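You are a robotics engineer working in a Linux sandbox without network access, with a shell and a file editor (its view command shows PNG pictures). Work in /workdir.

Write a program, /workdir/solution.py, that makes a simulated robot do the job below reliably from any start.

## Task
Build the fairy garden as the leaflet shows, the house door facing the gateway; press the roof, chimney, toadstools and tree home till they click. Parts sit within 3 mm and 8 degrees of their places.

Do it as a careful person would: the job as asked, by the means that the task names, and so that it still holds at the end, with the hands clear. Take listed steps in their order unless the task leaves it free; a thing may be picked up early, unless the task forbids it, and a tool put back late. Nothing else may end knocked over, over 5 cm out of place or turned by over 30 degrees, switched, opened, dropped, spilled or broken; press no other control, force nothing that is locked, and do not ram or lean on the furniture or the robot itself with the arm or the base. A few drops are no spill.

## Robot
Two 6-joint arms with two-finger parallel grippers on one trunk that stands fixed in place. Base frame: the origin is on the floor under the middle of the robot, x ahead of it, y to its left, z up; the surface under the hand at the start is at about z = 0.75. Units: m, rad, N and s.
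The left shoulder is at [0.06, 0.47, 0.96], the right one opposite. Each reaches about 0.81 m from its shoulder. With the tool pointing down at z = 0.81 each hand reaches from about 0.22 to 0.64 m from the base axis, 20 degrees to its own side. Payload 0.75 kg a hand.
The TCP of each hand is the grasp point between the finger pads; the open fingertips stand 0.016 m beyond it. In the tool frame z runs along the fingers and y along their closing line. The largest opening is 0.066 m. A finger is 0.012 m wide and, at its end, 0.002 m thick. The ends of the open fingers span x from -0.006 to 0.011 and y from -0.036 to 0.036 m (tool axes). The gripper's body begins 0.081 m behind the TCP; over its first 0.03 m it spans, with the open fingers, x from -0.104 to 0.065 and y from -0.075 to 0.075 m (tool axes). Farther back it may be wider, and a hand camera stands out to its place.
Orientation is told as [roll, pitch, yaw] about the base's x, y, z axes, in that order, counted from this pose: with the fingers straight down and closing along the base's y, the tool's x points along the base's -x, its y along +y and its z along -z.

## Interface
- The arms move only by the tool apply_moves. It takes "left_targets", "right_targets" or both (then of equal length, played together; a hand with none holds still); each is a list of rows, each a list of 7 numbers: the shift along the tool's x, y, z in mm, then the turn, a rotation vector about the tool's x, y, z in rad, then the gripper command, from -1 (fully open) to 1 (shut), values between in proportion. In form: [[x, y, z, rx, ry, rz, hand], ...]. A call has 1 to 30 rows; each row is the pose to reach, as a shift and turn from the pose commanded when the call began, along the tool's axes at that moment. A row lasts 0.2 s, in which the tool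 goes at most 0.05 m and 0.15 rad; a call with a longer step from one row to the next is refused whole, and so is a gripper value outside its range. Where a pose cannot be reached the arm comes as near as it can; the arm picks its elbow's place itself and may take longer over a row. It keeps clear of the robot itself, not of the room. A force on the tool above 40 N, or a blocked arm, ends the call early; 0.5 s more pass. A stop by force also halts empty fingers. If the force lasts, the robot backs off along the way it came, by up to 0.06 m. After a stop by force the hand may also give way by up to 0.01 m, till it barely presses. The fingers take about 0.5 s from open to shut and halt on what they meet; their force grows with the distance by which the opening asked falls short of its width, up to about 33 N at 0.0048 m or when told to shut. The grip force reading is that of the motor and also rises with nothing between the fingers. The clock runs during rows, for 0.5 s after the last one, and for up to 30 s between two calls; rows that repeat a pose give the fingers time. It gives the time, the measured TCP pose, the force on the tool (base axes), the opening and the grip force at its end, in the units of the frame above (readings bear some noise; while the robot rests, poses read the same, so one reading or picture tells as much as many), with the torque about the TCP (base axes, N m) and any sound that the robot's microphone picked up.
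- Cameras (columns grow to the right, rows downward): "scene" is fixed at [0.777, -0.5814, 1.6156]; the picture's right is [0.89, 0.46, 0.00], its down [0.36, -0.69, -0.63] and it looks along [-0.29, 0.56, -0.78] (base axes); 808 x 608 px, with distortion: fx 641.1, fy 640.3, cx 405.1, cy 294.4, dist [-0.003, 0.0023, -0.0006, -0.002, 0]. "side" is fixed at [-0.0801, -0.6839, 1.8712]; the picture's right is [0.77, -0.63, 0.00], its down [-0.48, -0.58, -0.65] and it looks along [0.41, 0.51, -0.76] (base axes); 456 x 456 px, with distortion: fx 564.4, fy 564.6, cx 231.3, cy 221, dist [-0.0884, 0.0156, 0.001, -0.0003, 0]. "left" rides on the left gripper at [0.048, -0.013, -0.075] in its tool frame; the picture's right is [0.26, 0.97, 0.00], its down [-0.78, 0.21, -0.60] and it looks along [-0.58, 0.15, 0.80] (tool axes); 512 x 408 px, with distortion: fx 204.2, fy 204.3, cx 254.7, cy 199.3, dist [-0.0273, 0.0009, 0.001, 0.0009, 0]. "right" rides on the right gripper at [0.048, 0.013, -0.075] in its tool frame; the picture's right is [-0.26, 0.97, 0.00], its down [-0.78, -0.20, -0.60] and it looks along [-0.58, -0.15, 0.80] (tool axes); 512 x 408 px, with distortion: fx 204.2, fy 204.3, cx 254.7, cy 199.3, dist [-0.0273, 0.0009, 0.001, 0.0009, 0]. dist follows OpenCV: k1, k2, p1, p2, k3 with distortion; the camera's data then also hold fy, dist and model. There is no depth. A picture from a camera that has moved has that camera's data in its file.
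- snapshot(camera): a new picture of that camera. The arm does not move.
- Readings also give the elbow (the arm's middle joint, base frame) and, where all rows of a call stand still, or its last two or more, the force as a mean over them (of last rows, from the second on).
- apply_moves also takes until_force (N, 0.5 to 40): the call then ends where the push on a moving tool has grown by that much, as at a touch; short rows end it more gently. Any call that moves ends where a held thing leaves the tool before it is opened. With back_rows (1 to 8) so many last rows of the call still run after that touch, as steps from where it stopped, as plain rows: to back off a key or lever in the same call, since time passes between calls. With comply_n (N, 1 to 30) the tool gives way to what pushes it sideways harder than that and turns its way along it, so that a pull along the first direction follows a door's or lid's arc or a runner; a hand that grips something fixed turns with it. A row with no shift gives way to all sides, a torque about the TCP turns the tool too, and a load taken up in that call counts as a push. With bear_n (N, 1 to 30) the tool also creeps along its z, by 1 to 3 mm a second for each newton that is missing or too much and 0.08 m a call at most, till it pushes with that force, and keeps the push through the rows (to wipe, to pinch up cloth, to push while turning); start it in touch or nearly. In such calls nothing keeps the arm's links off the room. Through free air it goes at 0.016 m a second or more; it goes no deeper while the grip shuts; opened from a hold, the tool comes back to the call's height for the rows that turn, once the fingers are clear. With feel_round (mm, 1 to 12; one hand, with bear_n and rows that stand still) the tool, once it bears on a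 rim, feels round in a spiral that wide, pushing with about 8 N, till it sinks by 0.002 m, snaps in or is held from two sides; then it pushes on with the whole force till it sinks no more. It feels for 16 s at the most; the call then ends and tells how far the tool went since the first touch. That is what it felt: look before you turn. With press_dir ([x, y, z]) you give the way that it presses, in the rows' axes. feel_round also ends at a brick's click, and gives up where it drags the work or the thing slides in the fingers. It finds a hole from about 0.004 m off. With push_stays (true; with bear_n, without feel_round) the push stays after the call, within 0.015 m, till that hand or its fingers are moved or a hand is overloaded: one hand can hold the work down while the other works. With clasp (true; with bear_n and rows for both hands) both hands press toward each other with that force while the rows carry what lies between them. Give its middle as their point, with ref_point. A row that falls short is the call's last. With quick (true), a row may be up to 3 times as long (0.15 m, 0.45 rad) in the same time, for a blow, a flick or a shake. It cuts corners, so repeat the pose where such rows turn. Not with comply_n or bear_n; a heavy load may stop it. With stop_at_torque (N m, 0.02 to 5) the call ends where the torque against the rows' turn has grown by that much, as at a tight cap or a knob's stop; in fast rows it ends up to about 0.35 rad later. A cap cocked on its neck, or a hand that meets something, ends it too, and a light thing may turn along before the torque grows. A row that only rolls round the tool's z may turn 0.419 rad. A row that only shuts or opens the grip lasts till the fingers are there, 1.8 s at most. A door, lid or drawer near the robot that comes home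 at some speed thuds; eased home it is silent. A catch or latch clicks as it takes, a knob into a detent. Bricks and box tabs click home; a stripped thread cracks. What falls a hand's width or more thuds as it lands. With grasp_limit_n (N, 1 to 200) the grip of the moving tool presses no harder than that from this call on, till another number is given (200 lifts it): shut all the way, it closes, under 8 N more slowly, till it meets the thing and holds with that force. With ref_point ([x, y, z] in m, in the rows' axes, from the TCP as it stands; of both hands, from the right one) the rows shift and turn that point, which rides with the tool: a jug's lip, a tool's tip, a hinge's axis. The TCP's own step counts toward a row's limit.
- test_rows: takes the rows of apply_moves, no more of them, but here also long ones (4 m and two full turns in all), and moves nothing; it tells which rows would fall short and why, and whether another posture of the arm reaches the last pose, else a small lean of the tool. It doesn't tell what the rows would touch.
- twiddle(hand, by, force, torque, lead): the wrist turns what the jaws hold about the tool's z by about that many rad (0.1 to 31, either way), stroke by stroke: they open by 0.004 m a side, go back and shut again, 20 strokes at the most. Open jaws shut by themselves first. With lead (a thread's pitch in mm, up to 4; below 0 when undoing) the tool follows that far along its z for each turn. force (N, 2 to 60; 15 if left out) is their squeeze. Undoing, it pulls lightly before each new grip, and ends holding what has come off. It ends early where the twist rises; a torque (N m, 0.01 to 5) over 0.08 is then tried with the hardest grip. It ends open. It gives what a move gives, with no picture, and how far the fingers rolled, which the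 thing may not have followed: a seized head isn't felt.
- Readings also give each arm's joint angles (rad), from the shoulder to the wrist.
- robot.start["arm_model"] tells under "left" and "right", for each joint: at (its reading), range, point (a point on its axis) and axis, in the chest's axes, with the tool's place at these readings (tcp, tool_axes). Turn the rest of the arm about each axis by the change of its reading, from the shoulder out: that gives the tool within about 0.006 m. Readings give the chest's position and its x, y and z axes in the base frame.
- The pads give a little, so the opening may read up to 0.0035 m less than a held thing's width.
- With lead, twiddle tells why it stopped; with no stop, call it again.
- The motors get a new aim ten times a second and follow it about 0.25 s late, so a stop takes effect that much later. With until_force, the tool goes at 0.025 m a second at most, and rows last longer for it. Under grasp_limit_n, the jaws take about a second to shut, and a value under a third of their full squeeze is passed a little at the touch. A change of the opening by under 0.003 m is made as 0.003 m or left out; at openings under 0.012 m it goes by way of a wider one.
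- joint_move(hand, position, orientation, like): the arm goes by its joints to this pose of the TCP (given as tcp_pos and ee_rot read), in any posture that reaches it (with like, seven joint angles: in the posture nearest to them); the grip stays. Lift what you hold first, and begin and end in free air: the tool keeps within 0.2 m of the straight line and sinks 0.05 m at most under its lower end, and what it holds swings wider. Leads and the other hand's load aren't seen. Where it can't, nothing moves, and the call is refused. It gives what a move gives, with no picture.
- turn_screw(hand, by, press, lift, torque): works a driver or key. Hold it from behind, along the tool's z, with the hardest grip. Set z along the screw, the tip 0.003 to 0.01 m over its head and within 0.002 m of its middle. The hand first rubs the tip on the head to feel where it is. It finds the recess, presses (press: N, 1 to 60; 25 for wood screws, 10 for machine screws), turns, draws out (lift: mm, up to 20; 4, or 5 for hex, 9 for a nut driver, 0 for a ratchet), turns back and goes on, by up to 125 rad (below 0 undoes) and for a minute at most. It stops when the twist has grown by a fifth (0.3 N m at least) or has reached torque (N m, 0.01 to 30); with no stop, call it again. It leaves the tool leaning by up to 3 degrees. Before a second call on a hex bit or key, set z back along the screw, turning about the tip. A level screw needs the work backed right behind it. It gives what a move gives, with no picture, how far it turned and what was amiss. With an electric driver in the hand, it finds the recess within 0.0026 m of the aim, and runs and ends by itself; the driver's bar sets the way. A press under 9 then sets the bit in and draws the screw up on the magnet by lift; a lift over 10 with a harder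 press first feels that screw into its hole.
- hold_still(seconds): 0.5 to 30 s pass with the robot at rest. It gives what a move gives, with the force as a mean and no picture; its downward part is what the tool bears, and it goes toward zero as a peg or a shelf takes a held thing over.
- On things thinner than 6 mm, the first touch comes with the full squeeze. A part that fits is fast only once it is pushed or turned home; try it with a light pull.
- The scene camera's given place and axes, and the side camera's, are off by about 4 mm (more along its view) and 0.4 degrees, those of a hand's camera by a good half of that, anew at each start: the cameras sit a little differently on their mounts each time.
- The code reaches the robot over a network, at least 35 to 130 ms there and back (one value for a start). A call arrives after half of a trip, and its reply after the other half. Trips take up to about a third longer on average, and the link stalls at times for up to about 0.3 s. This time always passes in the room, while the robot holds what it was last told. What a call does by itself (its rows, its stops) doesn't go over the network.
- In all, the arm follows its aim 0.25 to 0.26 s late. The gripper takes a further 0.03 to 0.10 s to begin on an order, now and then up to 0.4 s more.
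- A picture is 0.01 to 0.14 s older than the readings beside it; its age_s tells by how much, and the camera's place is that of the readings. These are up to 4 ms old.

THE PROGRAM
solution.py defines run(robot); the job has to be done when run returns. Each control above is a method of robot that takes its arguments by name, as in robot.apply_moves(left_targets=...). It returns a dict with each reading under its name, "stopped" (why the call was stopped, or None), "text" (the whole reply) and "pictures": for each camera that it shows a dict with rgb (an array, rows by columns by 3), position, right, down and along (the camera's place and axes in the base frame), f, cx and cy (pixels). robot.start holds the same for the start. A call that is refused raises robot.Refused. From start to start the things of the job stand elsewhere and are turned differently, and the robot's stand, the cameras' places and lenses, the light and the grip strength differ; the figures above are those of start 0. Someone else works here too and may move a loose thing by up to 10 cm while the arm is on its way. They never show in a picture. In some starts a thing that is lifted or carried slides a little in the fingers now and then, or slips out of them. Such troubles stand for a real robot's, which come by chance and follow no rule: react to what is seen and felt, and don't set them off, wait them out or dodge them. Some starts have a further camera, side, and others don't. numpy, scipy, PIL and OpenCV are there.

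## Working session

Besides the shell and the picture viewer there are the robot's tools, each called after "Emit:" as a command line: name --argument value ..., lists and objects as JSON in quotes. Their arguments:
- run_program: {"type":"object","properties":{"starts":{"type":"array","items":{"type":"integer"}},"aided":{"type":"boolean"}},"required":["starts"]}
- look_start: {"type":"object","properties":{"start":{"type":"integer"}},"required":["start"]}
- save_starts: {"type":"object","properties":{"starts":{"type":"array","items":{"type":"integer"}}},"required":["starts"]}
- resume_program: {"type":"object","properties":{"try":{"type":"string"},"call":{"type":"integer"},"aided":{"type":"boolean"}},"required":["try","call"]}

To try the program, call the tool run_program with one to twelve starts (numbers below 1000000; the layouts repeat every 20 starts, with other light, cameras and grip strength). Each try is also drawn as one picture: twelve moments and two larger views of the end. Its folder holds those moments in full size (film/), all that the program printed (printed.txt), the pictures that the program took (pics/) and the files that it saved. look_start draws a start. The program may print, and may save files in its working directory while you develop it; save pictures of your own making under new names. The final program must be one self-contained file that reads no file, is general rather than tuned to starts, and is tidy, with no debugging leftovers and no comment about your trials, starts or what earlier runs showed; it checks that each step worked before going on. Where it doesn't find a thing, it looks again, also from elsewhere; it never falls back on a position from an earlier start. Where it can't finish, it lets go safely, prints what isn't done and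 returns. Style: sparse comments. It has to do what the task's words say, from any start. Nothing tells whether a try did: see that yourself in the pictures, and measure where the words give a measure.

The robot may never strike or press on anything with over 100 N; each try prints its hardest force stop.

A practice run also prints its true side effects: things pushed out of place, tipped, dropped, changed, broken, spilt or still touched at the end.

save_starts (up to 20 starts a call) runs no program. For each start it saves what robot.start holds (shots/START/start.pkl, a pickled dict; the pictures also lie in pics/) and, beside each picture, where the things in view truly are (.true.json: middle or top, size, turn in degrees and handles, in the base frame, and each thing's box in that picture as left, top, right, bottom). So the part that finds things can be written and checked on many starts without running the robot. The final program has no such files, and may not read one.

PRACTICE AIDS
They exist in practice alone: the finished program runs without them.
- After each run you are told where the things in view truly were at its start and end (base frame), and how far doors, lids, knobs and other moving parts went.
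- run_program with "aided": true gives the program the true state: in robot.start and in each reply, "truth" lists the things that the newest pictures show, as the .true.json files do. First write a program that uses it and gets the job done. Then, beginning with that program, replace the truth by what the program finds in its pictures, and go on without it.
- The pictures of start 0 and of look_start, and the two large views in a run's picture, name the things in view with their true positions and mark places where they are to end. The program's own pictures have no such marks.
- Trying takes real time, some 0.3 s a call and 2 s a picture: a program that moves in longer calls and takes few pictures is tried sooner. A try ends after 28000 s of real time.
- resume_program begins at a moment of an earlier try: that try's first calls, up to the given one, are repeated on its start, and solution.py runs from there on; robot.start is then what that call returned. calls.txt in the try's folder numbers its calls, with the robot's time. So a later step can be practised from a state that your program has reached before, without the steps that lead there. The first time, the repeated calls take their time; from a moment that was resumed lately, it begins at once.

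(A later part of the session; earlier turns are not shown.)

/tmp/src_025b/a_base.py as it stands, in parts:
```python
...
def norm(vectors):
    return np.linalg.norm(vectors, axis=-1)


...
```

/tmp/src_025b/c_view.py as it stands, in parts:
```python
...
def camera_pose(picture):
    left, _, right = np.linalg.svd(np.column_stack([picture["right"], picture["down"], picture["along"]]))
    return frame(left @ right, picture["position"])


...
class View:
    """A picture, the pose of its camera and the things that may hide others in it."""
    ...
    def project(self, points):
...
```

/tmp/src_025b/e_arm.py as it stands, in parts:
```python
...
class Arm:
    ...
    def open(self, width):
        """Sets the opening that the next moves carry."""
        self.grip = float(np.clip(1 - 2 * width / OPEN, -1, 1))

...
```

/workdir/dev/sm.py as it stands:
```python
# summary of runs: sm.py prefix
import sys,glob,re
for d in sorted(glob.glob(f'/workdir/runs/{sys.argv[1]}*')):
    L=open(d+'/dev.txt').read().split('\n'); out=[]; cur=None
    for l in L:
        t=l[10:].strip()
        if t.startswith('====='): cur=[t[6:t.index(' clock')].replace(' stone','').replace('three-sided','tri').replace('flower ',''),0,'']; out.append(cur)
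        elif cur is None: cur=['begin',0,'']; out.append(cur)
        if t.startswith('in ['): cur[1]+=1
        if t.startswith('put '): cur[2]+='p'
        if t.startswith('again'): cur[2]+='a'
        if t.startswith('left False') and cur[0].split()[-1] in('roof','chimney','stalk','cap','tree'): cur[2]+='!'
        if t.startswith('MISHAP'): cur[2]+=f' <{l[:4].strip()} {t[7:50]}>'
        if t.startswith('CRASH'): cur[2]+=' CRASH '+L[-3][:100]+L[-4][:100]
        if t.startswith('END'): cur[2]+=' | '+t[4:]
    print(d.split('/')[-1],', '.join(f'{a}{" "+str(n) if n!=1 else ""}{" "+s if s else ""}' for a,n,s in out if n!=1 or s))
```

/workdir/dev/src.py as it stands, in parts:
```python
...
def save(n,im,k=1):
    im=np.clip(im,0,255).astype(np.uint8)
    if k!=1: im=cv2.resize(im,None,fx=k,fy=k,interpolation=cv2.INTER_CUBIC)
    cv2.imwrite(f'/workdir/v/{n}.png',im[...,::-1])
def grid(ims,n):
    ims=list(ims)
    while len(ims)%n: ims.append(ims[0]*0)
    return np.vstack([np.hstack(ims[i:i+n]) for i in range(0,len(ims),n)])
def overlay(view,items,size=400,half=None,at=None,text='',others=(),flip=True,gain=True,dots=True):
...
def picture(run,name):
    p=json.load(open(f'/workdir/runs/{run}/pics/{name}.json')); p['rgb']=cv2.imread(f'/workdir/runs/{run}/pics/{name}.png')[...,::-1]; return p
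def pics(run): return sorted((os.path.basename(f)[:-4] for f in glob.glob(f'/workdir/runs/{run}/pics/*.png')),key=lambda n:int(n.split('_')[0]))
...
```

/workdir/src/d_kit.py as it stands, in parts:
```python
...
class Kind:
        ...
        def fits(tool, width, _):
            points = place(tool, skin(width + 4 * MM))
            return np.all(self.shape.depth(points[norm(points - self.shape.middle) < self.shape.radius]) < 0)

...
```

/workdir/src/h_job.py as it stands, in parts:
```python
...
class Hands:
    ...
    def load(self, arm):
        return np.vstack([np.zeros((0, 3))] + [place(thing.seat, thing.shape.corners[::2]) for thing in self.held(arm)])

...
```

Emit:
run_program --starts '[65,66,67,68,69,70,71,72,73,74]' --aided true

```text
start 65: the program ran to its end; ended at 1390 s after 968 calls; force stops 0; side effects: none; picture: runs/027_start65/film.png
truly, at the start (base frame, m): garden saucer middle [0.545, 0.09, 0.767], turned -90.0 degrees; pot house middle [0.715, -0.307, 0.777], turned -48.0 degrees; round stepping stone middle [0.383, -0.226, 0.758], turned -165.0 degrees; square stepping stone middle [0.492, -0.107, 0.758], turned -6.0 degrees; three-sided stepping stone middle [0.512, -0.238, 0.758], turned 20.0 degrees; little flower pot middle [0.584, -0.175, 0.769], turned -87.0 degrees; fence panel middle [0.424, 0.398, 0.78], turned -79.0 degrees; fence panel middle [0.468, 0.407, 0.78], turned -79.0 degrees; fence panel middle [0.513, 0.415, 0.78], turned -79.0 degrees; garden gateway middle [0.557, 0.423, 0.798], turned -79.0 degrees; house roof middle [0.662, -0.2, 0.768], turned -161.0 degrees; chimney middle [0.392, 0.459, 0.757], turned 124.0 degrees; tall stalk middle [0.368, 0.023, 0.757], turned 55.0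 degrees; red toadstool cap middle [0.554, -0.103, 0.76], turned -68.0 degrees; short stalk middle [0.486, 0.242, 0.757], turned 146.0 degrees; orange toadstool cap middle [0.423, -0.131, 0.759], turned -52.0 degrees
truly, at the end (base frame, m): garden saucer middle [0.353, 0.014, 0.767], turned -93.0 degrees; pot house middle [0.412, 0.035, 0.798], turned -89.0 degrees; round stepping stone middle [0.355, 0.039, 0.779], turned 118.0 degrees; square stepping stone middle [0.32, 0.037, 0.779], turned 177.0 degrees; three-sided stepping stone middle [0.284, 0.021, 0.779], turned 26.0 degrees; little flower pot middle [0.323, -0.03, 0.79], turned -120.0 degrees; fence panel middle [0.274, -0.05, 0.79], turned -51.0 degrees; fence panel middle [0.325, -0.083, 0.79], turned -17.0 degrees; fence panel middle [0.289, 0.092, 0.79], turned -141.0 degrees; garden gateway middle [0.306, 0.27, 0.786], turned -45.0 degrees; house roof middle [0.412, 0.035, 0.837], turned -173.0 degrees; chimney middle [0.412, 0.035, 0.861], turned 11.0 degrees; tall stalk middle [0.42, -0.032, 0.8], turned -46.0 degrees; red toadstool cap middle [0.42, -0.032, 0.832], turned -41.0 degrees; short stalk middle [0.38, -0.07, 0.79], turned 119.0 degrees; orange toadstool cap middle [0.38, -0.07, 0.811], turned -145.0 degrees

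start 66: the program ran to its end; ended at 1207 s after 888 calls; force stops 0; side effects: none; picture: runs/027_start66/film.png
truly, at the start (base frame, m): garden saucer middle [0.541, 0.053, 0.767], turned -92.0 degrees; pot house middle [0.621, -0.237, 0.777], turned -85.0 degrees; round stepping stone middle [0.735, -0.29, 0.758], turned 21.0 degrees; square stepping stone middle [0.426, -0.228, 0.758], turned 105.0 degrees; three-sided stepping stone middle [0.397, -0.137, 0.758], turned -64.0 degrees; little flower pot middle [0.334, -0.068, 0.769], turned -14.0 degrees; fence panel middle [0.392, 0.347, 0.78], turned -88.0 degrees; fence panel middle [0.437, 0.348, 0.78], turned -88.0 degrees; fence panel middle [0.482, 0.35, 0.78], turned -88.0 degrees; garden gateway middle [0.527, 0.351, 0.798], turned -88.0 degrees; house roof middle [0.648, -0.131, 0.773], turned 135.0 degrees; chimney middle [0.691, 0.277, 0.756], turned -68.0 degrees; tall stalk middle [0.5, 0.435, 0.757], turned -34.0 degrees; red toadstool cap middle [0.411, -0.321, 0.76], turned 135.0 degrees; short stalk middle [0.345, 0.084, 0.757], turned -33.0 degrees; orange toadstool cap middle [0.515, -0.26, 0.759], turned 77.0 degrees
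truly, at the end (base frame, m): garden saucer middle [0.353, 0.02, 0.767], turned -91.0 degrees; pot house middle [0.412, 0.043, 0.798], turned -85.0 degrees; round stepping stone middle [0.356, 0.045, 0.779], turned 96.0 degrees; square stepping stone middle [0.319, 0.042, 0.779], turned 0.0 degrees; three-sided stepping stone middle [0.285, 0.025, 0.779], turned 29.0 degrees; little flower pot middle [0.325, -0.026, 0.79], turned -103.0 degrees; fence panel middle [0.277, -0.047, 0.79], turned -48.0 degrees; fence panel middle [0.329, -0.078, 0.79], turned -15.0 degrees; fence panel middle [0.287, 0.096, 0.79], turned -139.0 degrees; garden gateway middle [0.256, 0.019, 0.808], turned -91.0 degrees; house roof middle [0.412, 0.043, 0.837], turned -172.0 degrees; chimney middle [0.412, 0.043, 0.861], turned 167.0 degrees; tall stalk middle [0.422, -0.024, 0.799], turned -149.0 degrees; red toadstool cap middle [0.422, -0.024, 0.83], turned 90.0 degrees; short stalk middle [0.205, 0.031, 0.758], turned 30.0 degrees; orange toadstool cap middle [0.515, -0.26, 0.759], turned 77.0 degrees

start 67: the program ran to its end; ended at 2293 s after 1884 calls; force stops 1, the hardest at 40 N; side effects: none; picture: runs/027_start67/film.png
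truly, at the start (base frame, m): garden saucer middle [0.556, 0.056, 0.767], turned -91.0 degrees; pot house middle [0.73, -0.238, 0.777], turned -10.0 degrees; round stepping stone middle [0.343, -0.174, 0.758], turned -155.0 degrees; square stepping stone middle [0.427, -0.115, 0.758], turned -125.0 degrees; three-sided stepping stone middle [0.341, -0.024, 0.758], turned -78.0 degrees; little flower pot middle [0.273, -0.043, 0.769], turned 77.0 degrees; fence panel middle [0.468, 0.336, 0.78], turned -93.0 degrees; fence panel middle [0.513, 0.334, 0.78], turned -93.0 degrees; fence panel middle [0.558, 0.331, 0.78], turned -93.0 degrees; garden gateway middle [0.603, 0.329, 0.798], turned -93.0 degrees; house roof middle [0.537, -0.226, 0.777], turned -60.0 degrees; chimney middle [0.469, 0.433, 0.756], turned 54.0 degrees; tall stalk middle [0.343, 0.144, 0.757], turned -73.0 degrees; red toadstool cap middle [0.338, -0.297, 0.76], turned -15.0 degrees; short stalk middle [0.376, 0.25, 0.757], turned -174.0 degrees; orange toadstool cap middle [0.641, -0.282, 0.759], turned 38.0 degrees
truly, at the end (base frame, m): garden saucer middle [0.354, 0.039, 0.767], turned -95.0 degrees; pot house middle [0.413, 0.058, 0.798], turned -81.0 degrees; round stepping stone middle [0.359, 0.063, 0.779], turned -70.0 degrees; square stepping stone middle [0.322, 0.063, 0.779], turned 85.0 degrees; three-sided stepping stone middle [0.287, 0.048, 0.779], turned 26.0 degrees; little flower pot middle [0.324, -0.004, 0.79], turned -17.0 degrees; fence panel middle [0.274, -0.023, 0.79], turned -52.0 degrees; fence panel middle [0.323, -0.058, 0.79], turned -17.0 degrees; fence panel middle [0.292, 0.119, 0.79], turned -142.0 degrees; garden gateway middle [0.257, 0.044, 0.808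], turned -94.0 degrees; house roof middle [0.409, 0.055, 0.852], turned -117.0 degrees; chimney middle [0.469, 0.433, 0.756], turned 54.0 degrees; tall stalk middle [0.296, 0.295, 0.758], turned -135.0 degrees; red toadstool cap middle [0.338, -0.297, 0.76], turned -15.0 degrees; short stalk middle [0.38, -0.046, 0.79], turned 164.0 degrees; orange toadstool cap middle [0.38, -0.046, 0.811], turned 138.0 degrees

start 68: the program ran to its end; ended at 1094 s after 787 calls; force stops 0; side effects: none; picture: runs/027_start68/film.png
truly, at the start (base frame, m): garden saucer middle [0.545, 0.09, 0.767], turned -90.0 degrees; pot house middle [0.567, -0.245, 0.777], turned 136.0 degrees; round stepping stone middle [0.353, -0.082, 0.758], turned -157.0 degrees; square stepping stone middle [0.463, -0.314, 0.758], turned -70.0 degrees; three-sided stepping stone middle [0.451, -0.104, 0.758], turned 13.0 degrees; little flower pot middle [0.344, -0.156, 0.769], turned -83.0 degrees; fence panel middle [0.49, 0.39, 0.78], turned -93.0 degrees; fence panel middle [0.535, 0.388, 0.78], turned -93.0 degrees; fence panel middle [0.58, 0.385, 0.78], turned -93.0 degrees; garden gateway middle [0.625, 0.383, 0.798], turned -93.0 degrees; house roof middle [0.545, -0.116, 0.768], turned -101.0 degrees; chimney middle [0.397, 0.086, 0.756], turned 112.0 degrees; tall stalk middle [0.394, 0.154, 0.757], turned -41.0 degrees; red toadstool cap middle [0.433, -0.242, 0.76], turned 40.0 degrees; short stalk middle [0.424, 0.253, 0.757], turned 2.0 degrees; orange toadstool cap middle [0.679, -0.301, 0.759], turned -139.0 degrees
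truly, at the end (base frame, m): garden saucer middle [0.343, 0.027, 0.767], turned -92.0 degrees; pot house middle [0.401, 0.051, 0.798], turned -86.0 degrees; round stepping stone middle [0.346, 0.052, 0.779], turned -69.0 degrees; square stepping stone middle [0.309, 0.05, 0.779], turned 88.0 degrees; three-sided stepping stone middle [0.28, 0.029, 0.779], turned -92.0 degrees; little flower pot middle [0.314, -0.017, 0.79], turned -175.0 degrees; fence panel middle [0.265, -0.038, 0.79], turned -50.0 degrees; fence panel middle [0.316, -0.07, 0.79], turned -15.0 degrees; fence panel middle [0.278, 0.105, 0.79], turned -140.0 degrees; garden gateway middle [0.245, 0.029, 0.808], turned -92.0 degrees; house roof middle [0.401, 0.051, 0.837], turned -112.0 degrees; chimney middle [0.401, 0.051, 0.861], turned 61.0 degrees; tall stalk middle [0.411, -0.017, 0.799], turned -148.0 degrees; red toadstool cap middle [0.411, -0.017, 0.83], turned 143.0 degrees; short stalk middle [0.372, -0.056, 0.79], turned 156.0 degrees; orange toadstool cap middle [0.372, -0.056, 0.811], turned -37.0 degrees

start 69: the program ran to its end; ended at 1215 s after 879 calls; force stops 0; side effects: none; picture: runs/027_start69/film.png
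truly, at the start (base frame, m): garden saucer middle [0.555, 0.026, 0.767], turned -90.0 degrees; pot house middle [0.475, -0.407, 0.777], turned 87.0 degrees; round stepping stone middle [0.267, -0.169, 0.758], turned -149.0 degrees; square stepping stone middle [0.562, -0.258, 0.758], turned -145.0 degrees; three-sided stepping stone middle [0.345, -0.067, 0.758], turned 52.0 degrees; little flower pot middle [0.509, -0.313, 0.769], turned 21.0 degrees; fence panel middle [0.439, 0.357, 0.78], turned -93.0 degrees; fence panel middle [0.484, 0.354, 0.78], turned -93.0 degrees; fence panel middle [0.529, 0.352, 0.78], turned -93.0 degrees; garden gateway middle [0.574, 0.35, 0.798], turned -93.0 degrees; house roof middle [0.658, -0.161, 0.772], turned 85.0 degrees; chimney middle [0.365, 0.284, 0.756], turned -109.0 degrees; tall stalk middle [0.45, 0.412, 0.757], turned 77.0 degrees; red toadstool cap middle [0.477, -0.145, 0.76], turned -120.0 degrees; short stalk middle [0.607, 0.205, 0.757], turned 140.0 degrees; orange toadstool cap middle [0.383, 0.054, 0.759], turned -55.0 degrees
truly, at the end (base frame, m): garden saucer middle [0.362, 0.031, 0.767], turned -87.0 degrees; pot house middle [0.42, 0.058, 0.798], turned -77.0 degrees; round stepping stone middle [0.363, 0.055, 0.779], turned 140.0 degrees; square stepping stone middle [0.326, 0.05, 0.779], turned -88.0 degrees; three-sided stepping stone middle [0.294, 0.03, 0.779], turned 33.0 degrees; little flower pot middle [0.336, -0.015, 0.79], turned -50.0 degrees; fence panel middle [0.29, -0.041, 0.79], turned -45.0 degrees; fence panel middle [0.344, -0.069, 0.79], turned -10.0 degrees; fence panel middle [0.291, 0.102, 0.79], turned -136.0 degrees; garden gateway middle [0.265, 0.024, 0.808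], turned -87.0 degrees; house roof middle [0.42, 0.058, 0.837], turned 92.0 degrees; chimney middle [0.42, 0.058, 0.861], turned 13.0 degrees; tall stalk middle [0.434, -0.008, 0.799], turned -178.0 degrees; red toadstool cap middle [0.434, -0.008, 0.83], turned -155.0 degrees; short stalk middle [0.398, -0.05, 0.79], turned 121.0 degrees; orange toadstool cap middle [0.398, -0.05, 0.811], turned -96.0 degrees

start 70: the program ran to its end; ended at 1121 s after 788 calls; force stops 0; side effects: none; picture: runs/027_start70/film.png
truly, at the start (base frame, m): garden saucer middle [0.564, 0.023, 0.767], turned -93.0 degrees; pot house middle [0.635, -0.303, 0.777], turned 112.0 degrees; round stepping stone middle [0.288, -0.291, 0.758], turned -33.0 degrees; square stepping stone middle [0.291, -0.103, 0.758], turned -109.0 degrees; three-sided stepping stone middle [0.292, -0.036, 0.758], turned -74.0 degrees; little flower pot middle [0.435, -0.152, 0.769], turned 19.0 degrees; fence panel middle [0.45, 0.34, 0.78], turned -90.0 degrees; fence panel middle [0.495, 0.34, 0.78], turned -90.0 degrees; fence panel middle [0.54, 0.34, 0.78], turned -90.0 degrees; garden gateway middle [0.585, 0.34, 0.798], turned -90.0 degrees; house roof middle [0.554, -0.211, 0.768], turned -95.0 degrees; chimney middle [0.578, 0.445, 0.756], turned 171.0 degrees; tall stalk middle [0.345, 0.046, 0.757], turned 38.0 degrees; red toadstool cap middle [0.379, -0.241, 0.76], turned -179.0 degrees; short stalk middle [0.391, 0.354, 0.757], turned 27.0 degrees; orange toadstool cap middle [0.371, -0.05, 0.759], turned -6.0 degrees
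truly, at the end (base frame, m): garden saucer middle [0.369, 0.038, 0.767], turned -91.0 degrees; pot house middle [0.427, 0.061, 0.798], turned -89.0 degrees; round stepping stone middle [0.372, 0.063, 0.779], turned 100.0 degrees; square stepping stone middle [0.335, 0.06, 0.779], turned -3.0 degrees; three-sided stepping stone middle [0.301, 0.043, 0.779], turned 29.0 degrees; little flower pot middle [0.341, -0.007, 0.79], turned -72.0 degrees; fence panel middle [0.292, -0.028, 0.79], turned -49.0 degrees; fence panel middle [0.344, -0.06, 0.79], turned -14.0 degrees; fence panel middle [0.303, 0.114, 0.79], turned -139.0 degrees; garden gateway middle [0.272, 0.039, 0.808], turned -91.0 degrees; house roof middle [0.427, 0.061, 0.837], turned -125.0 degrees; chimney middle [0.427, 0.061, 0.861], turned -135.0 degrees; tall stalk middle [0.438, -0.006, 0.799], turned -136.0 degrees; red toadstool cap middle [0.438, -0.006, 0.83], turned -76.0 degrees; short stalk middle [0.399, -0.045, 0.79], turned 170.0 degrees; orange toadstool cap middle [0.399, -0.045, 0.811], turned 67.0 degrees

start 71: the program ran to its end; ended at 1449 s after 903 calls; force stops 0; side effects: none; picture: runs/027_start71/film.png
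truly, at the start (base frame, m): garden saucer middle [0.578, 0.073, 0.767], turned -91.0 degrees; pot house middle [0.711, -0.194, 0.777], turned -171.0 degrees; round stepping stone middle [0.476, -0.379, 0.758], turned 25.0 degrees; square stepping stone middle [0.537, -0.259, 0.758], turned -145.0 degrees; three-sided stepping stone middle [0.36, -0.175, 0.758], turned -69.0 degrees; little flower pot middle [0.426, -0.102, 0.769], turned 86.0 degrees; fence panel middle [0.498, 0.42, 0.78], turned -94.0 degrees; fence panel middle [0.543, 0.417, 0.78], turned -94.0 degrees; fence panel middle [0.588, 0.414, 0.78], turned -94.0 degrees; garden gateway middle [0.633, 0.411, 0.798], turned -94.0 degrees; house roof middle [0.692, -0.305, 0.768], turned -45.0 degrees; chimney middle [0.509, 0.232, 0.756], turned -109.0 degrees; tall stalk middle [0.396, 0.317, 0.757], turned -31.0 degrees; red toadstool cap middle [0.485, -0.116, 0.76], turned -176.0 degrees; short stalk middle [0.398, 0.164, 0.757], turned 32.0 degrees; orange toadstool cap middle [0.59, -0.14, 0.759], turned -34.0 degrees
truly, at the end (base frame, m): garden saucer middle [0.349, 0.049, 0.767], turned -93.0 degrees; pot house middle [0.408, 0.071, 0.798], turned -90.0 degrees; round stepping stone middle [0.352, 0.074, 0.779], turned 142.0 degrees; square stepping stone middle [0.316, 0.073, 0.779], turned 87.0 degrees; three-sided stepping stone middle [0.28, 0.057, 0.779], turned 28.0 degrees; little flower pot middle [0.319, 0.005, 0.79], turned -9.0 degrees; fence panel middle [0.27, -0.014, 0.79], turned -51.0 degrees; fence panel middle [0.321, -0.048, 0.79], turned 164.0 degrees; fence panel middle [0.285, 0.128, 0.79], turned -141.0 degrees; garden gateway middle [0.251, 0.053, 0.808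], turned -93.0 degrees; house roof middle [0.408, 0.071, 0.837], turned -1.0 degrees; chimney middle [0.408, 0.071, 0.861], turned -165.0 degrees; tall stalk middle [0.416, 0.003, 0.799], turned 179.0 degrees; red toadstool cap middle [0.416, 0.003, 0.83], turned -135.0 degrees; short stalk middle [0.376, -0.035, 0.79], turned -141.0 degrees; orange toadstool cap middle [0.376, -0.035, 0.811], turned -68.0 degrees

start 72: the program ran to its end; ended at 1383 s after 968 calls; force stops 0; side effects: none; picture: runs/027_start72/film.png
truly, at the start (base frame, m): garden saucer middle [0.55, 0.023, 0.767], turned -88.0 degrees; pot house middle [0.501, -0.2, 0.777], turned -68.0 degrees; round stepping stone middle [0.579, -0.191, 0.758], turned 133.0 degrees; square stepping stone middle [0.362, 0.133, 0.758], turned -141.0 degrees; three-sided stepping stone middle [0.356, -0.226, 0.758], turned 153.0 degrees; little flower pot middle [0.473, -0.399, 0.769], turned 37.0 degrees; fence panel middle [0.424, 0.387, 0.78], turned -100.0 degrees; fence panel middle [0.468, 0.38, 0.78], turned -100.0 degrees; fence panel middle [0.512, 0.372, 0.78], turned -100.0 degrees; garden gateway middle [0.557, 0.364, 0.798], turned -100.0 degrees; house roof middle [0.639, -0.287, 0.768], turned -109.0 degrees; chimney middle [0.379, 0.188, 0.756], turned 180.0 degrees; tall stalk middle [0.623, 0.425, 0.757], turned 109.0 degrees; red toadstool cap middle [0.319, -0.006, 0.76], turned 135.0 degrees; short stalk middle [0.559, 0.208, 0.757], turned -97.0 degrees; orange toadstool cap middle [0.518, -0.317, 0.759], turned -130.0 degrees
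truly, at the end (base frame, m): garden saucer middle [0.352, 0.022, 0.767], turned -85.0 degrees; pot house middle [0.408, 0.053, 0.798], turned -79.0 degrees; round stepping stone middle [0.353, 0.047, 0.779], turned 163.0 degrees; square stepping stone middle [0.316, 0.042, 0.779], turned 5.0 degrees; three-sided stepping stone middle [0.284, 0.019, 0.779], turned 36.0 degrees; little flower pot middle [0.33, -0.025, 0.79], turned 73.0 degrees; fence panel middle [0.284, -0.051, 0.79], turned -42.0 degrees; fence panel middle [0.339, -0.078, 0.79], turned -7.0 degrees; fence panel middle [0.278, 0.091, 0.79], turned -133.0 degrees; garden gateway middle [0.256, 0.012, 0.808], turned -85.0 degrees; house roof middle [0.408, 0.053, 0.837], turned -114.0 degrees; chimney middle [0.408, 0.053, 0.861], turned 176.0 degrees; tall stalk middle [0.426, -0.013, 0.799], turned 80.0 degrees; red toadstool cap middle [0.426, -0.013, 0.83], turned 79.0 degrees; short stalk middle [0.392, -0.056, 0.79], turned -82.0 degrees; orange toadstool cap middle [0.392, -0.056, 0.811], turned -49.0 degrees

start 73: the program ran to its end; ended at 1846 s after 1324 calls; force stops 0; side effects: none; picture: runs/027_start73/film.png
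truly, at the start (base frame, m): garden saucer middle [0.553, 0.147, 0.767], turned -91.0 degrees; pot house middle [0.314, 0.059, 0.777], turned -17.0 degrees; round stepping stone middle [0.678, -0.274, 0.758], turned 84.0 degrees; square stepping stone middle [0.505, -0.017, 0.758], turned -14.0 degrees; three-sided stepping stone middle [0.393, 0.044, 0.758], turned -87.0 degrees; little flower pot middle [0.429, -0.057, 0.769], turned -151.0 degrees; fence panel middle [0.466, 0.422, 0.78], turned -89.0 degrees; fence panel middle [0.511, 0.422, 0.78], turned -89.0 degrees; fence panel middle [0.556, 0.423, 0.78], turned -89.0 degrees; garden gateway middle [0.601, 0.424, 0.798], turned -89.0 degrees; house roof middle [0.628, -0.189, 0.768], turned 62.0 degrees; chimney middle [0.372, 0.241, 0.756], turned 103.0 degrees; tall stalk middle [0.358, 0.284, 0.757], turned -105.0 degrees; red toadstool cap middle [0.446, -0.199, 0.76], turned 81.0 degrees; short stalk middle [0.394, 0.484, 0.757], turned -123.0 degrees; orange toadstool cap middle [0.289, -0.093, 0.759], turned 96.0 degrees
truly, at the end (base frame, m): garden saucer middle [0.348, 0.014, 0.767], turned -96.0 degrees; pot house middle [0.408, 0.033, 0.798], turned -92.0 degrees; round stepping stone middle [0.352, 0.038, 0.779], turned 77.0 degrees; square stepping stone middle [0.317, 0.039, 0.779], turned 175.0 degrees; three-sided stepping stone middle [0.28, 0.017, 0.779], turned 144.0 degrees; little flower pot middle [0.316, -0.029, 0.79], turned -159.0 degrees; fence panel middle [0.266, -0.045, 0.79], turned -54.0 degrees; fence panel middle [0.315, -0.081, 0.79], turned -19.0 degrees; fence panel middle [0.289, 0.095, 0.79], turned -144.0 degrees; garden gateway middle [0.251, 0.022, 0.808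], turned -97.0 degrees; house roof middle [0.408, 0.033, 0.837], turned 73.0 degrees; chimney middle [0.408, 0.033, 0.861], turned 102.0 degrees; tall stalk middle [0.4, -0.015, 0.788], turned -137.0 degrees; red toadstool cap middle [0.446, -0.199, 0.76], turned 81.0 degrees; short stalk middle [0.371, -0.071, 0.79], turned 116.0 degrees; orange toadstool cap middle [0.284, -0.099, 0.759], turned 97.0 degrees

start 74: the program ran to its end; ended at 1217 s after 894 calls; force stops 0; side effects: none; picture: runs/027_start74/film.png
truly, at the start (base frame, m): garden saucer middle [0.545, 0.04, 0.767], turned -90.0 degrees; pot house middle [0.355, -0.259, 0.777], turned -101.0 degrees; round stepping stone middle [0.388, -0.007, 0.758], turned 14.0 degrees; square stepping stone middle [0.348, -0.051, 0.758], turned -168.0 degrees; three-sided stepping stone middle [0.312, -0.137, 0.758], turned 86.0 degrees; little flower pot middle [0.626, -0.265, 0.769], turned 13.0 degrees; fence panel middle [0.45, 0.34, 0.78], turned -90.0 degrees; fence panel middle [0.495, 0.34, 0.78], turned -90.0 degrees; fence panel middle [0.54, 0.34, 0.78], turned -90.0 degrees; garden gateway middle [0.585, 0.34, 0.798], turned -90.0 degrees; house roof middle [0.718, -0.214, 0.768], turned 29.0 degrees; chimney middle [0.392, 0.229, 0.756], turned 98.0 degrees; tall stalk middle [0.493, 0.2, 0.757], turned 25.0 degrees; red toadstool cap middle [0.53, -0.435, 0.76], turned 86.0 degrees; short stalk middle [0.469, 0.417, 0.757], turned 108.0 degrees; orange toadstool cap middle [0.57, -0.156, 0.759], turned 95.0 degrees
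truly, at the end (base frame, m): garden saucer middle [0.362, 0.014, 0.767], turned -91.0 degrees; pot house middle [0.421, 0.038, 0.798], turned -89.0 degrees; round stepping stone middle [0.365, 0.039, 0.779], turned 14.0 degrees; square stepping stone middle [0.328, 0.037, 0.779], turned 89.0 degrees; three-sided stepping stone middle [0.294, 0.012, 0.779], turned 148.0 degrees; little flower pot middle [0.334, -0.031, 0.79], turned -5.0 degrees; fence panel middle [0.286, -0.053, 0.79], turned -50.0 degrees; fence panel middle [0.338, -0.085, 0.79], turned -15.0 degrees; fence panel middle [0.296, 0.09, 0.79], turned -139.0 degrees; garden gateway middle [0.265, 0.014, 0.808], turned -91.0 degrees; house roof middle [0.421, 0.038, 0.837], turned 137.0 degrees; chimney middle [0.421, 0.038, 0.861], turned 177.0 degrees; tall stalk middle [0.432, -0.03, 0.799], turned -105.0 degrees; red toadstool cap middle [0.432, -0.03, 0.83], turned -145.0 degrees; short stalk middle [0.393, -0.069, 0.79], turned 178.0 degrees; orange toadstool cap middle [0.393, -0.069, 0.811], turned 78.0 degrees
```

```bash
cd /workdir; python dev/sm.py 027 | cut -c1-900; cat > dev/ok.py <<'E'
# truth check of each run's end state (last known truth of every thing): ok.py prefix
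from job import *
import glob
H=dict(zip([s[0] for s in STEPS],[.779,.779,.779,.798,.837,.861,.799,.79,.83,.811,.79,.817,.79,.79,.79,.808]))
for d in sorted(glob.glob(f'/workdir/runs/{sys.argv[1]}*')):
    s,L=load(d.split('/')[-1]); print(d[-11:],[k for k in L[-1]['r'].get('truth',[{}])[0]]); break
E
python dev/ok.py 027
```

```text
027_start65 begin 0 p, square 2  <157 the square stone has turned in the fingers>p <207 the square stone has turned in the fingers>p, house 2, roof !!, chimney 2  <448 the saucer isn't where it was>, short stalk p, gateway 0  <865 the saucer isn't where it was> <882 the saucer isn't where it was>p <930 the saucer isn't to be seen> <966 the saucer isn't to be seen> | clock 1389.60 cpu 83 MB 318
027_start66 begin 0 p, round p, house 3, roof p, chimney 2, tall stalk 2, short stalk 0  <481 the short stalk isn't where it was> <522 the short stalk can't be gripped> <529 the short stalk can't be gripped> <536 the short stalk can't be gripped>, tree 2, fence 1 5, fence 2 2, gateway 2  | clock 1206.60 cpu 93 MB 368
027_start67 begin 0 ppp, house 3  <270 stopped in row 6 (right hand): the held thi> <326 stopped in row 9 (right hand): the held thi>, roof 34  <642 the roof doesn't go in>aa <828 the roof doesn't go in> <905 the roof has turned in the fingers>aaa!! <1059 stopped in row 1 (left hand): the force on >, tall stalk 0  <1072 the tall stalk isn't where it was> <1111 the saucer isn't to be seen> <1147 the saucer isn't to be seen> <1183 the saucer isn't to be seen>, orange cap 3, tree aa!!!!!! <1449 the tree can't be brought home>!!!!!!! <1547 the tree can't be brought home>!!!!!!! <1644 the tree can't be brought home>!!!!!!! <1741 the tree can't be brought home>, gateway  | clock 2293.10 cpu 148 MB 319
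027_start68 begin 0 ppp, house 2, orange cap 2, tree p, gateway  | clock 1094.20 cpu 78 MB 320
027_start69 begin 0 pp, tall stalk  <354 the tall stalk isn't where it was>p, short stalk 2 p, tree 2 p, fence 1 2, fence 2 a, gateway  | clock 1215.40 cpu 96 MB 321
027_start70 begin 0 ppp, tri 2, red cap 2, tree p, gateway  | clock 1121.20 cpu 76 MB 319
027_start71 begin 0 p, chimney 2, tall stalk p, tree 0  <596 the tree can't be gripped> <649 the tree can't be gripped> <697 the tree can't be gripped> <746 the tree can't be gripped>, fence 1 2, gateway  | clock 1448.60 cpu 141 MB 469
027_start72 begin 0 pp, square  <170 the square stone has turned in the fingers>p, chimney 2, tall stalk p, short stalk p, red cap 2, tree  <681 the tree can't be gripped>p, fence 2 4, gateway  | clock 1383.00 cpu 111 MB 440
027_start73 begin 0 pppp, house 2, tall stalk !!!!!! <535 the tall stalk can't be brought home>!!!!!!! <642 the tall stalk can't be brought home>!!!!!!! <751 the tall stalk can't be brought home>!!!!!!! <856 the tall stalk can't be brought home>, short stalk p, orange cap 0  <935 the orange cap isn't where it was> <983 the orange cap isn't where it was> <1031 the orange cap isn't where it was> <1079 the orange cap isn't where it was>, tree p, gateway  | clock 1846.40 cpu 121 MB 320
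027_start74 begin 0 pp, house 2, roof 2, tall stalk 2 p, short stalk 5 pa, red cap 2, tree p, gateway  | clock 1216.50 cpu 82 MB 320
027_start65 ['name', 'centre', 'size', 'yaw', 'tilt', 'foot_top_z']
```

```bash
cd /workdir; export OMP_NUM_THREADS=1 OPENBLAS_NUM_THREADS=1; awk '$1>=850 && $1<=935' runs/027_start65/dev.txt | cut -c1-150 | head -20;  awk '$1>=425 && $1<=450' runs/027_start65/dev.txt | cut -c1-150 | head
```

```text
 853 p180 pick gateway left tilt 0.29 off [0.3 0.1 0.8 -1.1 9.8 0.8] width 6.80 7.80
 858 p182   in hand 0.86 [0.3 0.3 0.9 -6.5 -0.5 -2.2] [0.0 0.0 0.0]
 865 p184 MISHAP the saucer isn't where it was
 882 p189 MISHAP the saucer isn't where it was
 892 p189 put gateway [0.4 -0.4 -1.3 -0.7 -0.7 -1.6] [0.4 -1.2 5.7]
 930 p205 MISHAP the saucer isn't to be seen
 428 p92    in hand 0.85 [-1.1 1.1 0.1 -0.8 18.4 -1.7] [-0.5 -0.2 0.3]
 435 p94    in hand 0.82 [-0.8 0.6 -0.2 -1.3 18.3 -2.4] [-0.5 -0.0 0.3]
 437 p94    at [0.0 0.0] [-0.3 -1.1 1.1 -5.9 -5.1 -13.8] | true-est [-0.1 -0.5 -0.5] yaw 104 tilt 2 z 106.0
 440 p94    in [0.9 -1.8 7.1 -12.9 -15.1 -13.6] [-0.6 -0.9 4.8]
 448 p96  MISHAP the saucer isn't where it was
```

```bash
cd /workdir; export OMP_NUM_THREADS=1 OPENBLAS_NUM_THREADS=1; cat > dev/t.py <<'E'
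from src import *
run='027_start65'
names=[n for n in pics(run) if n[:3]!='000']; ims=[]
F=pickle.load(open(f'/workdir/runs/{run}/fits.pkl','rb'))
for name,views,start,pose,score,count,sur in F:
    n,P=views[0]
    if name=='saucer' and n in (93,94,95,96,181,182,183,184):
        ims.append(overlay(View(picture(run,names[n-1]),P),[(SAUCER,pose)],300,text=f'p{n} {score:.2f} n{count} s{sur:.1f}'))
ims=ims[-12:]
for n in (185,186,187): ims.append(cv2.resize(picture(run,names[n-1])['rgb'],(300,300)))
save('a',grid(ims,5))
print([ (v[0][0],round(s,2),c) for nm,v,_,_,s,c,_ in F if nm=='saucer' and v[0][0]>28][::3])
E
python dev/t.py
```

```text
[(29, np.float64(0.92), 202), (34, np.float64(0.89), 151), (35, np.float64(0.91), 123), (36, np.float64(0.88), 149), (37, np.float64(0.92), 137), (42, np.float64(0.86), 155), (43, np.float64(0.91), 188), (44, np.float64(0.87), 149), (47, np.float64(0.91), 188), (50, np.float64(0.88), 139), (51, np.float64(0.9), 186), (52, np.float64(0.87), 142), (55, np.float64(0.91), 186), (58, np.float64(0.87), 140), (59, np.float64(0.92), 197), (60, np.float64(0.87), 145), (63, np.float64(0.9), 164), (66, np.float64(0.86), 139), (67, np.float64(0.89), 167), (68, np.float64(0.85), 143), (72, np.float64(0.92), 48), (75, np.float64(0.86), 69), (76, np.float64(0.91), 50), (77, np.float64(0.85), 72), (78, np.float64(0.92), 83), (83, np.float64(0.81), 87), (84, np.float64(0.92), 66), (85, np.float64(0.82), 88), (86, np.float64(0.91), 62), (88, np.float64(0.91), 121), (92, np.float64(0.82), 39), (93, 0.0, 0), (95, 0.0, 0), (96, np.float64(0.36), 77), (100, np.float64(0.91), 112), (102, 0.0, 0), (104, 0.0, 0), (105, np.float64(0.78), 41), (106, np.float64(0.94), 29), (112, np.float64(0.81), 70), (113, np.float64(0.89), 100), (114, np.float64(0.83), 70), (115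, np.float64(0.89), 101), (122, np.float64(0.82), 68), (123, np.float64(0.89), 47), (124, np.float64(0.84), 64), (125, np.float64(0.89), 80), (130, np.float64(0.85), 80), (131, np.float64(0.89), 26), (132, np.float64(0.84), 81), (133, np.float64(0.88), 38), (138, np.float64(0.84), 60), (139, np.float64(0.86), 43), (140, np.float64(0.84), 59), (141, np.float64(0.84), 53), (146, np.float64(0.88), 82), (147, np.float64(0.91), 77), (148, np.float64(0.89), 67), (149, np.float64(0.86), 74), (154, np.float64(0.86), 58), (155, np.float64(0.79), 57), (156, np.float64(0.87), 56), (157, np.float64(0.9), 77), (161, np.float64(0.88), 55), (162, np.float64(0.8), 40), (163, np.float64(0.87), 54), (164, np.float64(0.83), 51), (168, np.float64(0.75), 46), (169, np.float64(0.81), 36), (170, np.float64(0.71), 47), (171, np.float64(0.85), 27), (175, np.float64(0.86), 50), (176, np.float64(0.84), 19), (177, np.float64(0.86), 48), (178, np.float64(0.85), 34), (182, np.float64(0.17), 53), (182, np.float64(0.17), 53), (184, np.float64(0.3), 81)]
```

View /workdir/v/a.png

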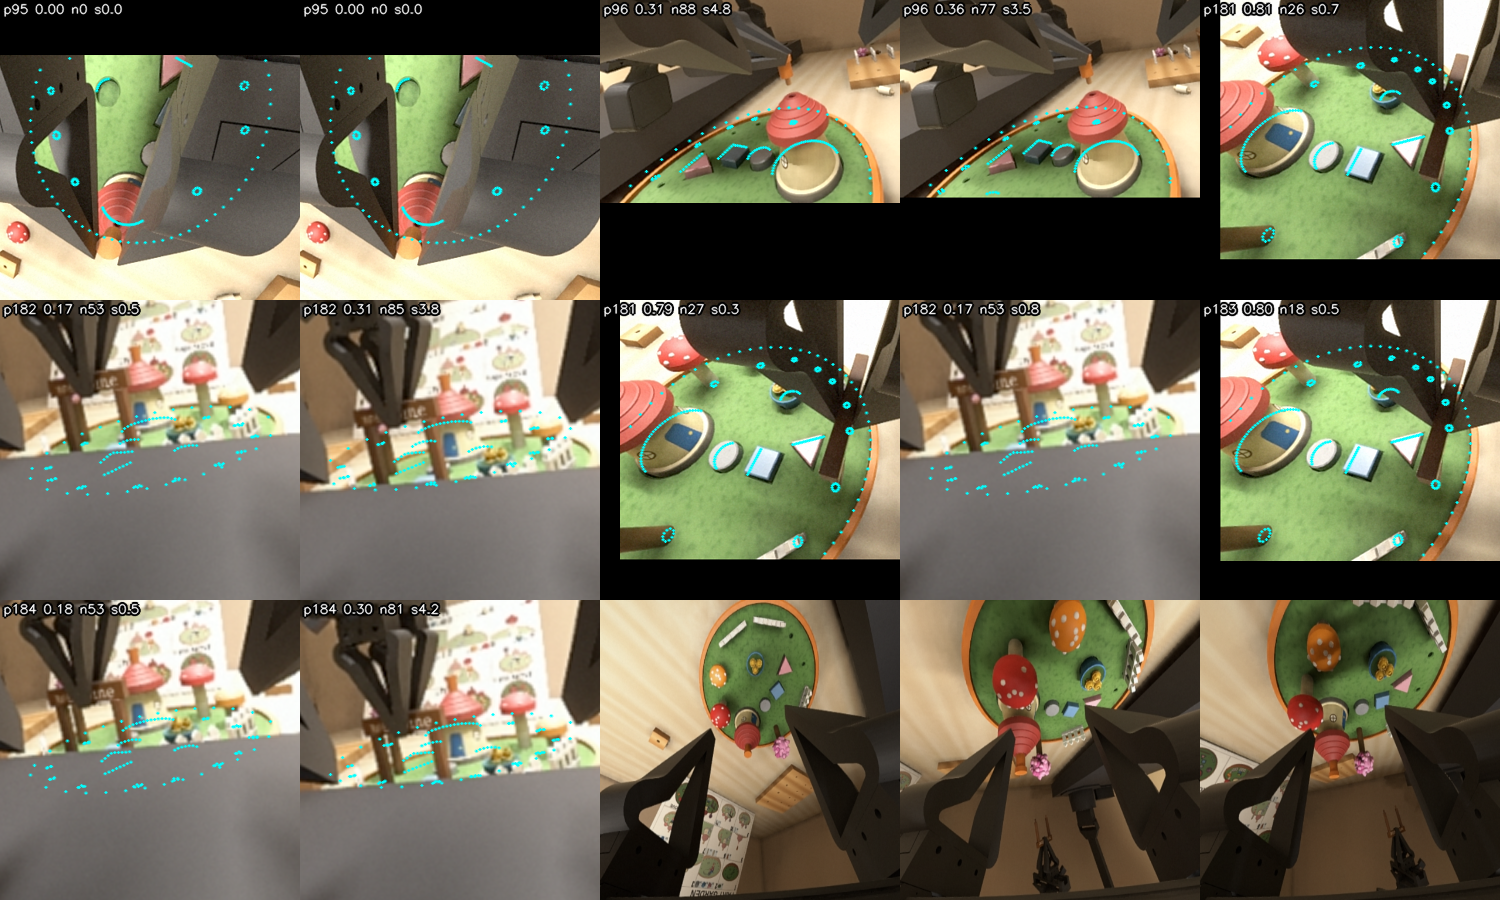

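```bash
cd /workdir; export OMP_NUM_THREADS=1 OPENBLAS_NUM_THREADS=1; cat > dev/mv.py <<'E'
# jumps of things in the truth log: mv.py run [name filter] [first last]
from job import *
s,L=load(sys.argv[1]); f=sys.argv[2] if len(sys.argv)>2 else ''; a,b=(int(sys.argv[3]),int(sys.argv[4])) if len(sys.argv)>4 else (0,1e9); last={}
for i,c in enumerate(L):
    for t in c['r'].get('truth') or []:
        n=t['name']
        if f not in n or 'fence' in n: continue
        p=np.array(t['centre'])*1000
        if n in last and a<=i<=b and (norm(p-last[n][0])>2.5 or abs(t['tilt']-last[n][1])>4): print(i,n,p.round(),'yaw',t['yaw'],'tilt',t['tilt'],'moved',(p-last[n][0]).round())
        if n not in last or norm(p-last[n][0])>2.5 or abs(t['tilt']-last[n][1])>4: last[n]=(p,t['tilt'])
E
python dev/mv.py 027_start65 saucer; cat > dev/t.py <<'E'
from src import *
run='027_start65'
names=[n for n in pics(run) if n[:3]!='000']
F=pickle.load(open(f'/workdir/runs/{run}/fits.pkl','rb'))
ims=[]
P={v[0][0]:(v[0][1],st) for nm,v,st,*_ in F if nm=='saucer'}
for n in (182,96):
    v=View(picture(run,names[n-1]),P[n][0]); im=v.image.astype(np.uint8).copy(); print(v.eye)
    for (x,z),c in zip([(0.2,0.77),(0.2,0.79),(0.2,0.81)],[(255,0,0),(0,255,0),(0,128,255)]):
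        for p in v.project(box([x],np.arange(-0.6,0.6,0.01),[z])): cv2.circle(im,tuple(int(a) for a in np.clip(p,-9,999)),1,c,-1)
    ims.append(im)
p=picture(run,'000_scene'); v=View(p,camera_pose(p)); im=v.image.astype(np.uint8).copy()
for (x,z),c in zip([(0.2,0.77),(0.2,0.79),(0.2,0.81)],[(255,0,0),(0,255,0),(0,128,255)]):
    for p in v.project(box([x],np.arange(-0.6,0.6,0.02),[z])): cv2.circle(im,tuple(int(a) for a in np.clip(p,-9,999)),1,c,-1)
ims.append(im[60:468,:512]); save('a',np.hstack(ims))
E
python dev/t.py
```

```text
70 garden saucer [353.  14. 767.] yaw -93.0 tilt 0 moved [-192.  -76.    0.]
[ 0.01 -0.13  0.89]
[ 0.49 -0.11  0.93]
```

View /workdir/v/a.png

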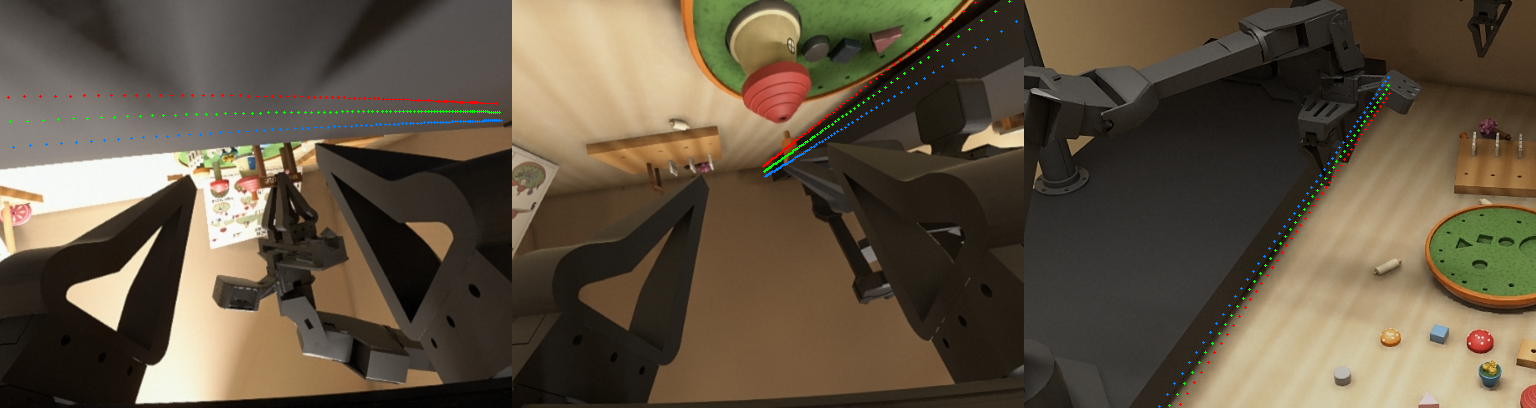

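```bash
cd /workdir; export OMP_NUM_THREADS=1 OPENBLAS_NUM_THREADS=1; cat > dev/t.py <<'E'
from src import *
run='027_start65'
names=[n for n in pics(run) if n[:3]!='000']
F=pickle.load(open(f'/workdir/runs/{run}/fits.pkl','rb'))
for nm,v,st,pose,s,c,su in F:
    if nm=='saucer' and v[0][0] in (92,94,96): print(v[0][0],round(s,2),c,round(su,1),(gap(st,pose)/MM).round(1),(v[0][1][:3,3]/MM).round(1),(st[:3,3]/MM).round(1))
ims=[]
P={v[0][0]:(v[0][1],st) for nm,v,st,*_ in F[::-1] if nm=='saucer'}
def draw(v):
    im=np.clip(v.image*1.6,0,255).astype(np.uint8)
    for (x,z),c in zip([(0.19,0.75),(0.19,0.83)],[(255,0,0),(0,255,0)]):
        for p in v.project(box([x],np.arange(-0.6,0.6,0.015),[z])): cv2.circle(im,tuple(int(a) for a in np.clip(p,-9,999)),1,c,-1)
    return im
for n in (182,94): ims.append(draw(View(picture(run,names[n-1]),P[n][0])))
p=picture(run,'000_scene'); ims.append(draw(View(p,camera_pose(p)))[60:468,:512]); save('a',np.hstack(ims))
E
python dev/t.py
```

```text
92 0.82 39 0.3 [-0.3  0.4 -0.1 -0.6 -0.1 -0.3] [ 494.2 -114.2  925.4] [348.4  12.  750. ]
92 0.81 40 0.1 [-0.   0.1 -0.  -0.2  0.1  0.1] [ 494.5 -114.6  925.4] [348.3  12.1 750. ]
94 0.82 42 0.3 [ 0.   0.3 -0.  -1.1 -0.8 -0.5] [ 494.4 -113.2  925.6] [348.3  12.1 750. ]
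94 0.8 43 0.2 [ 0.  -0.1  0.1 -0.8 -0.5  0.1] [ 494.6 -113.6  925.3] [348.4  12.2 750. ]
96 0.31 88 4.8 [-1.2 -2.3  9.5 -2.4 24.6  2.1] [ 494.3 -112.2  925.5] [348.4  12.2 750. ]
96 0.36 77 3.5 [ -1.4  -1.2   8.2 -19.7  53.2 -35.8] [ 494.3 -112.2  925.5] [348.4  12.2 750. ]
```

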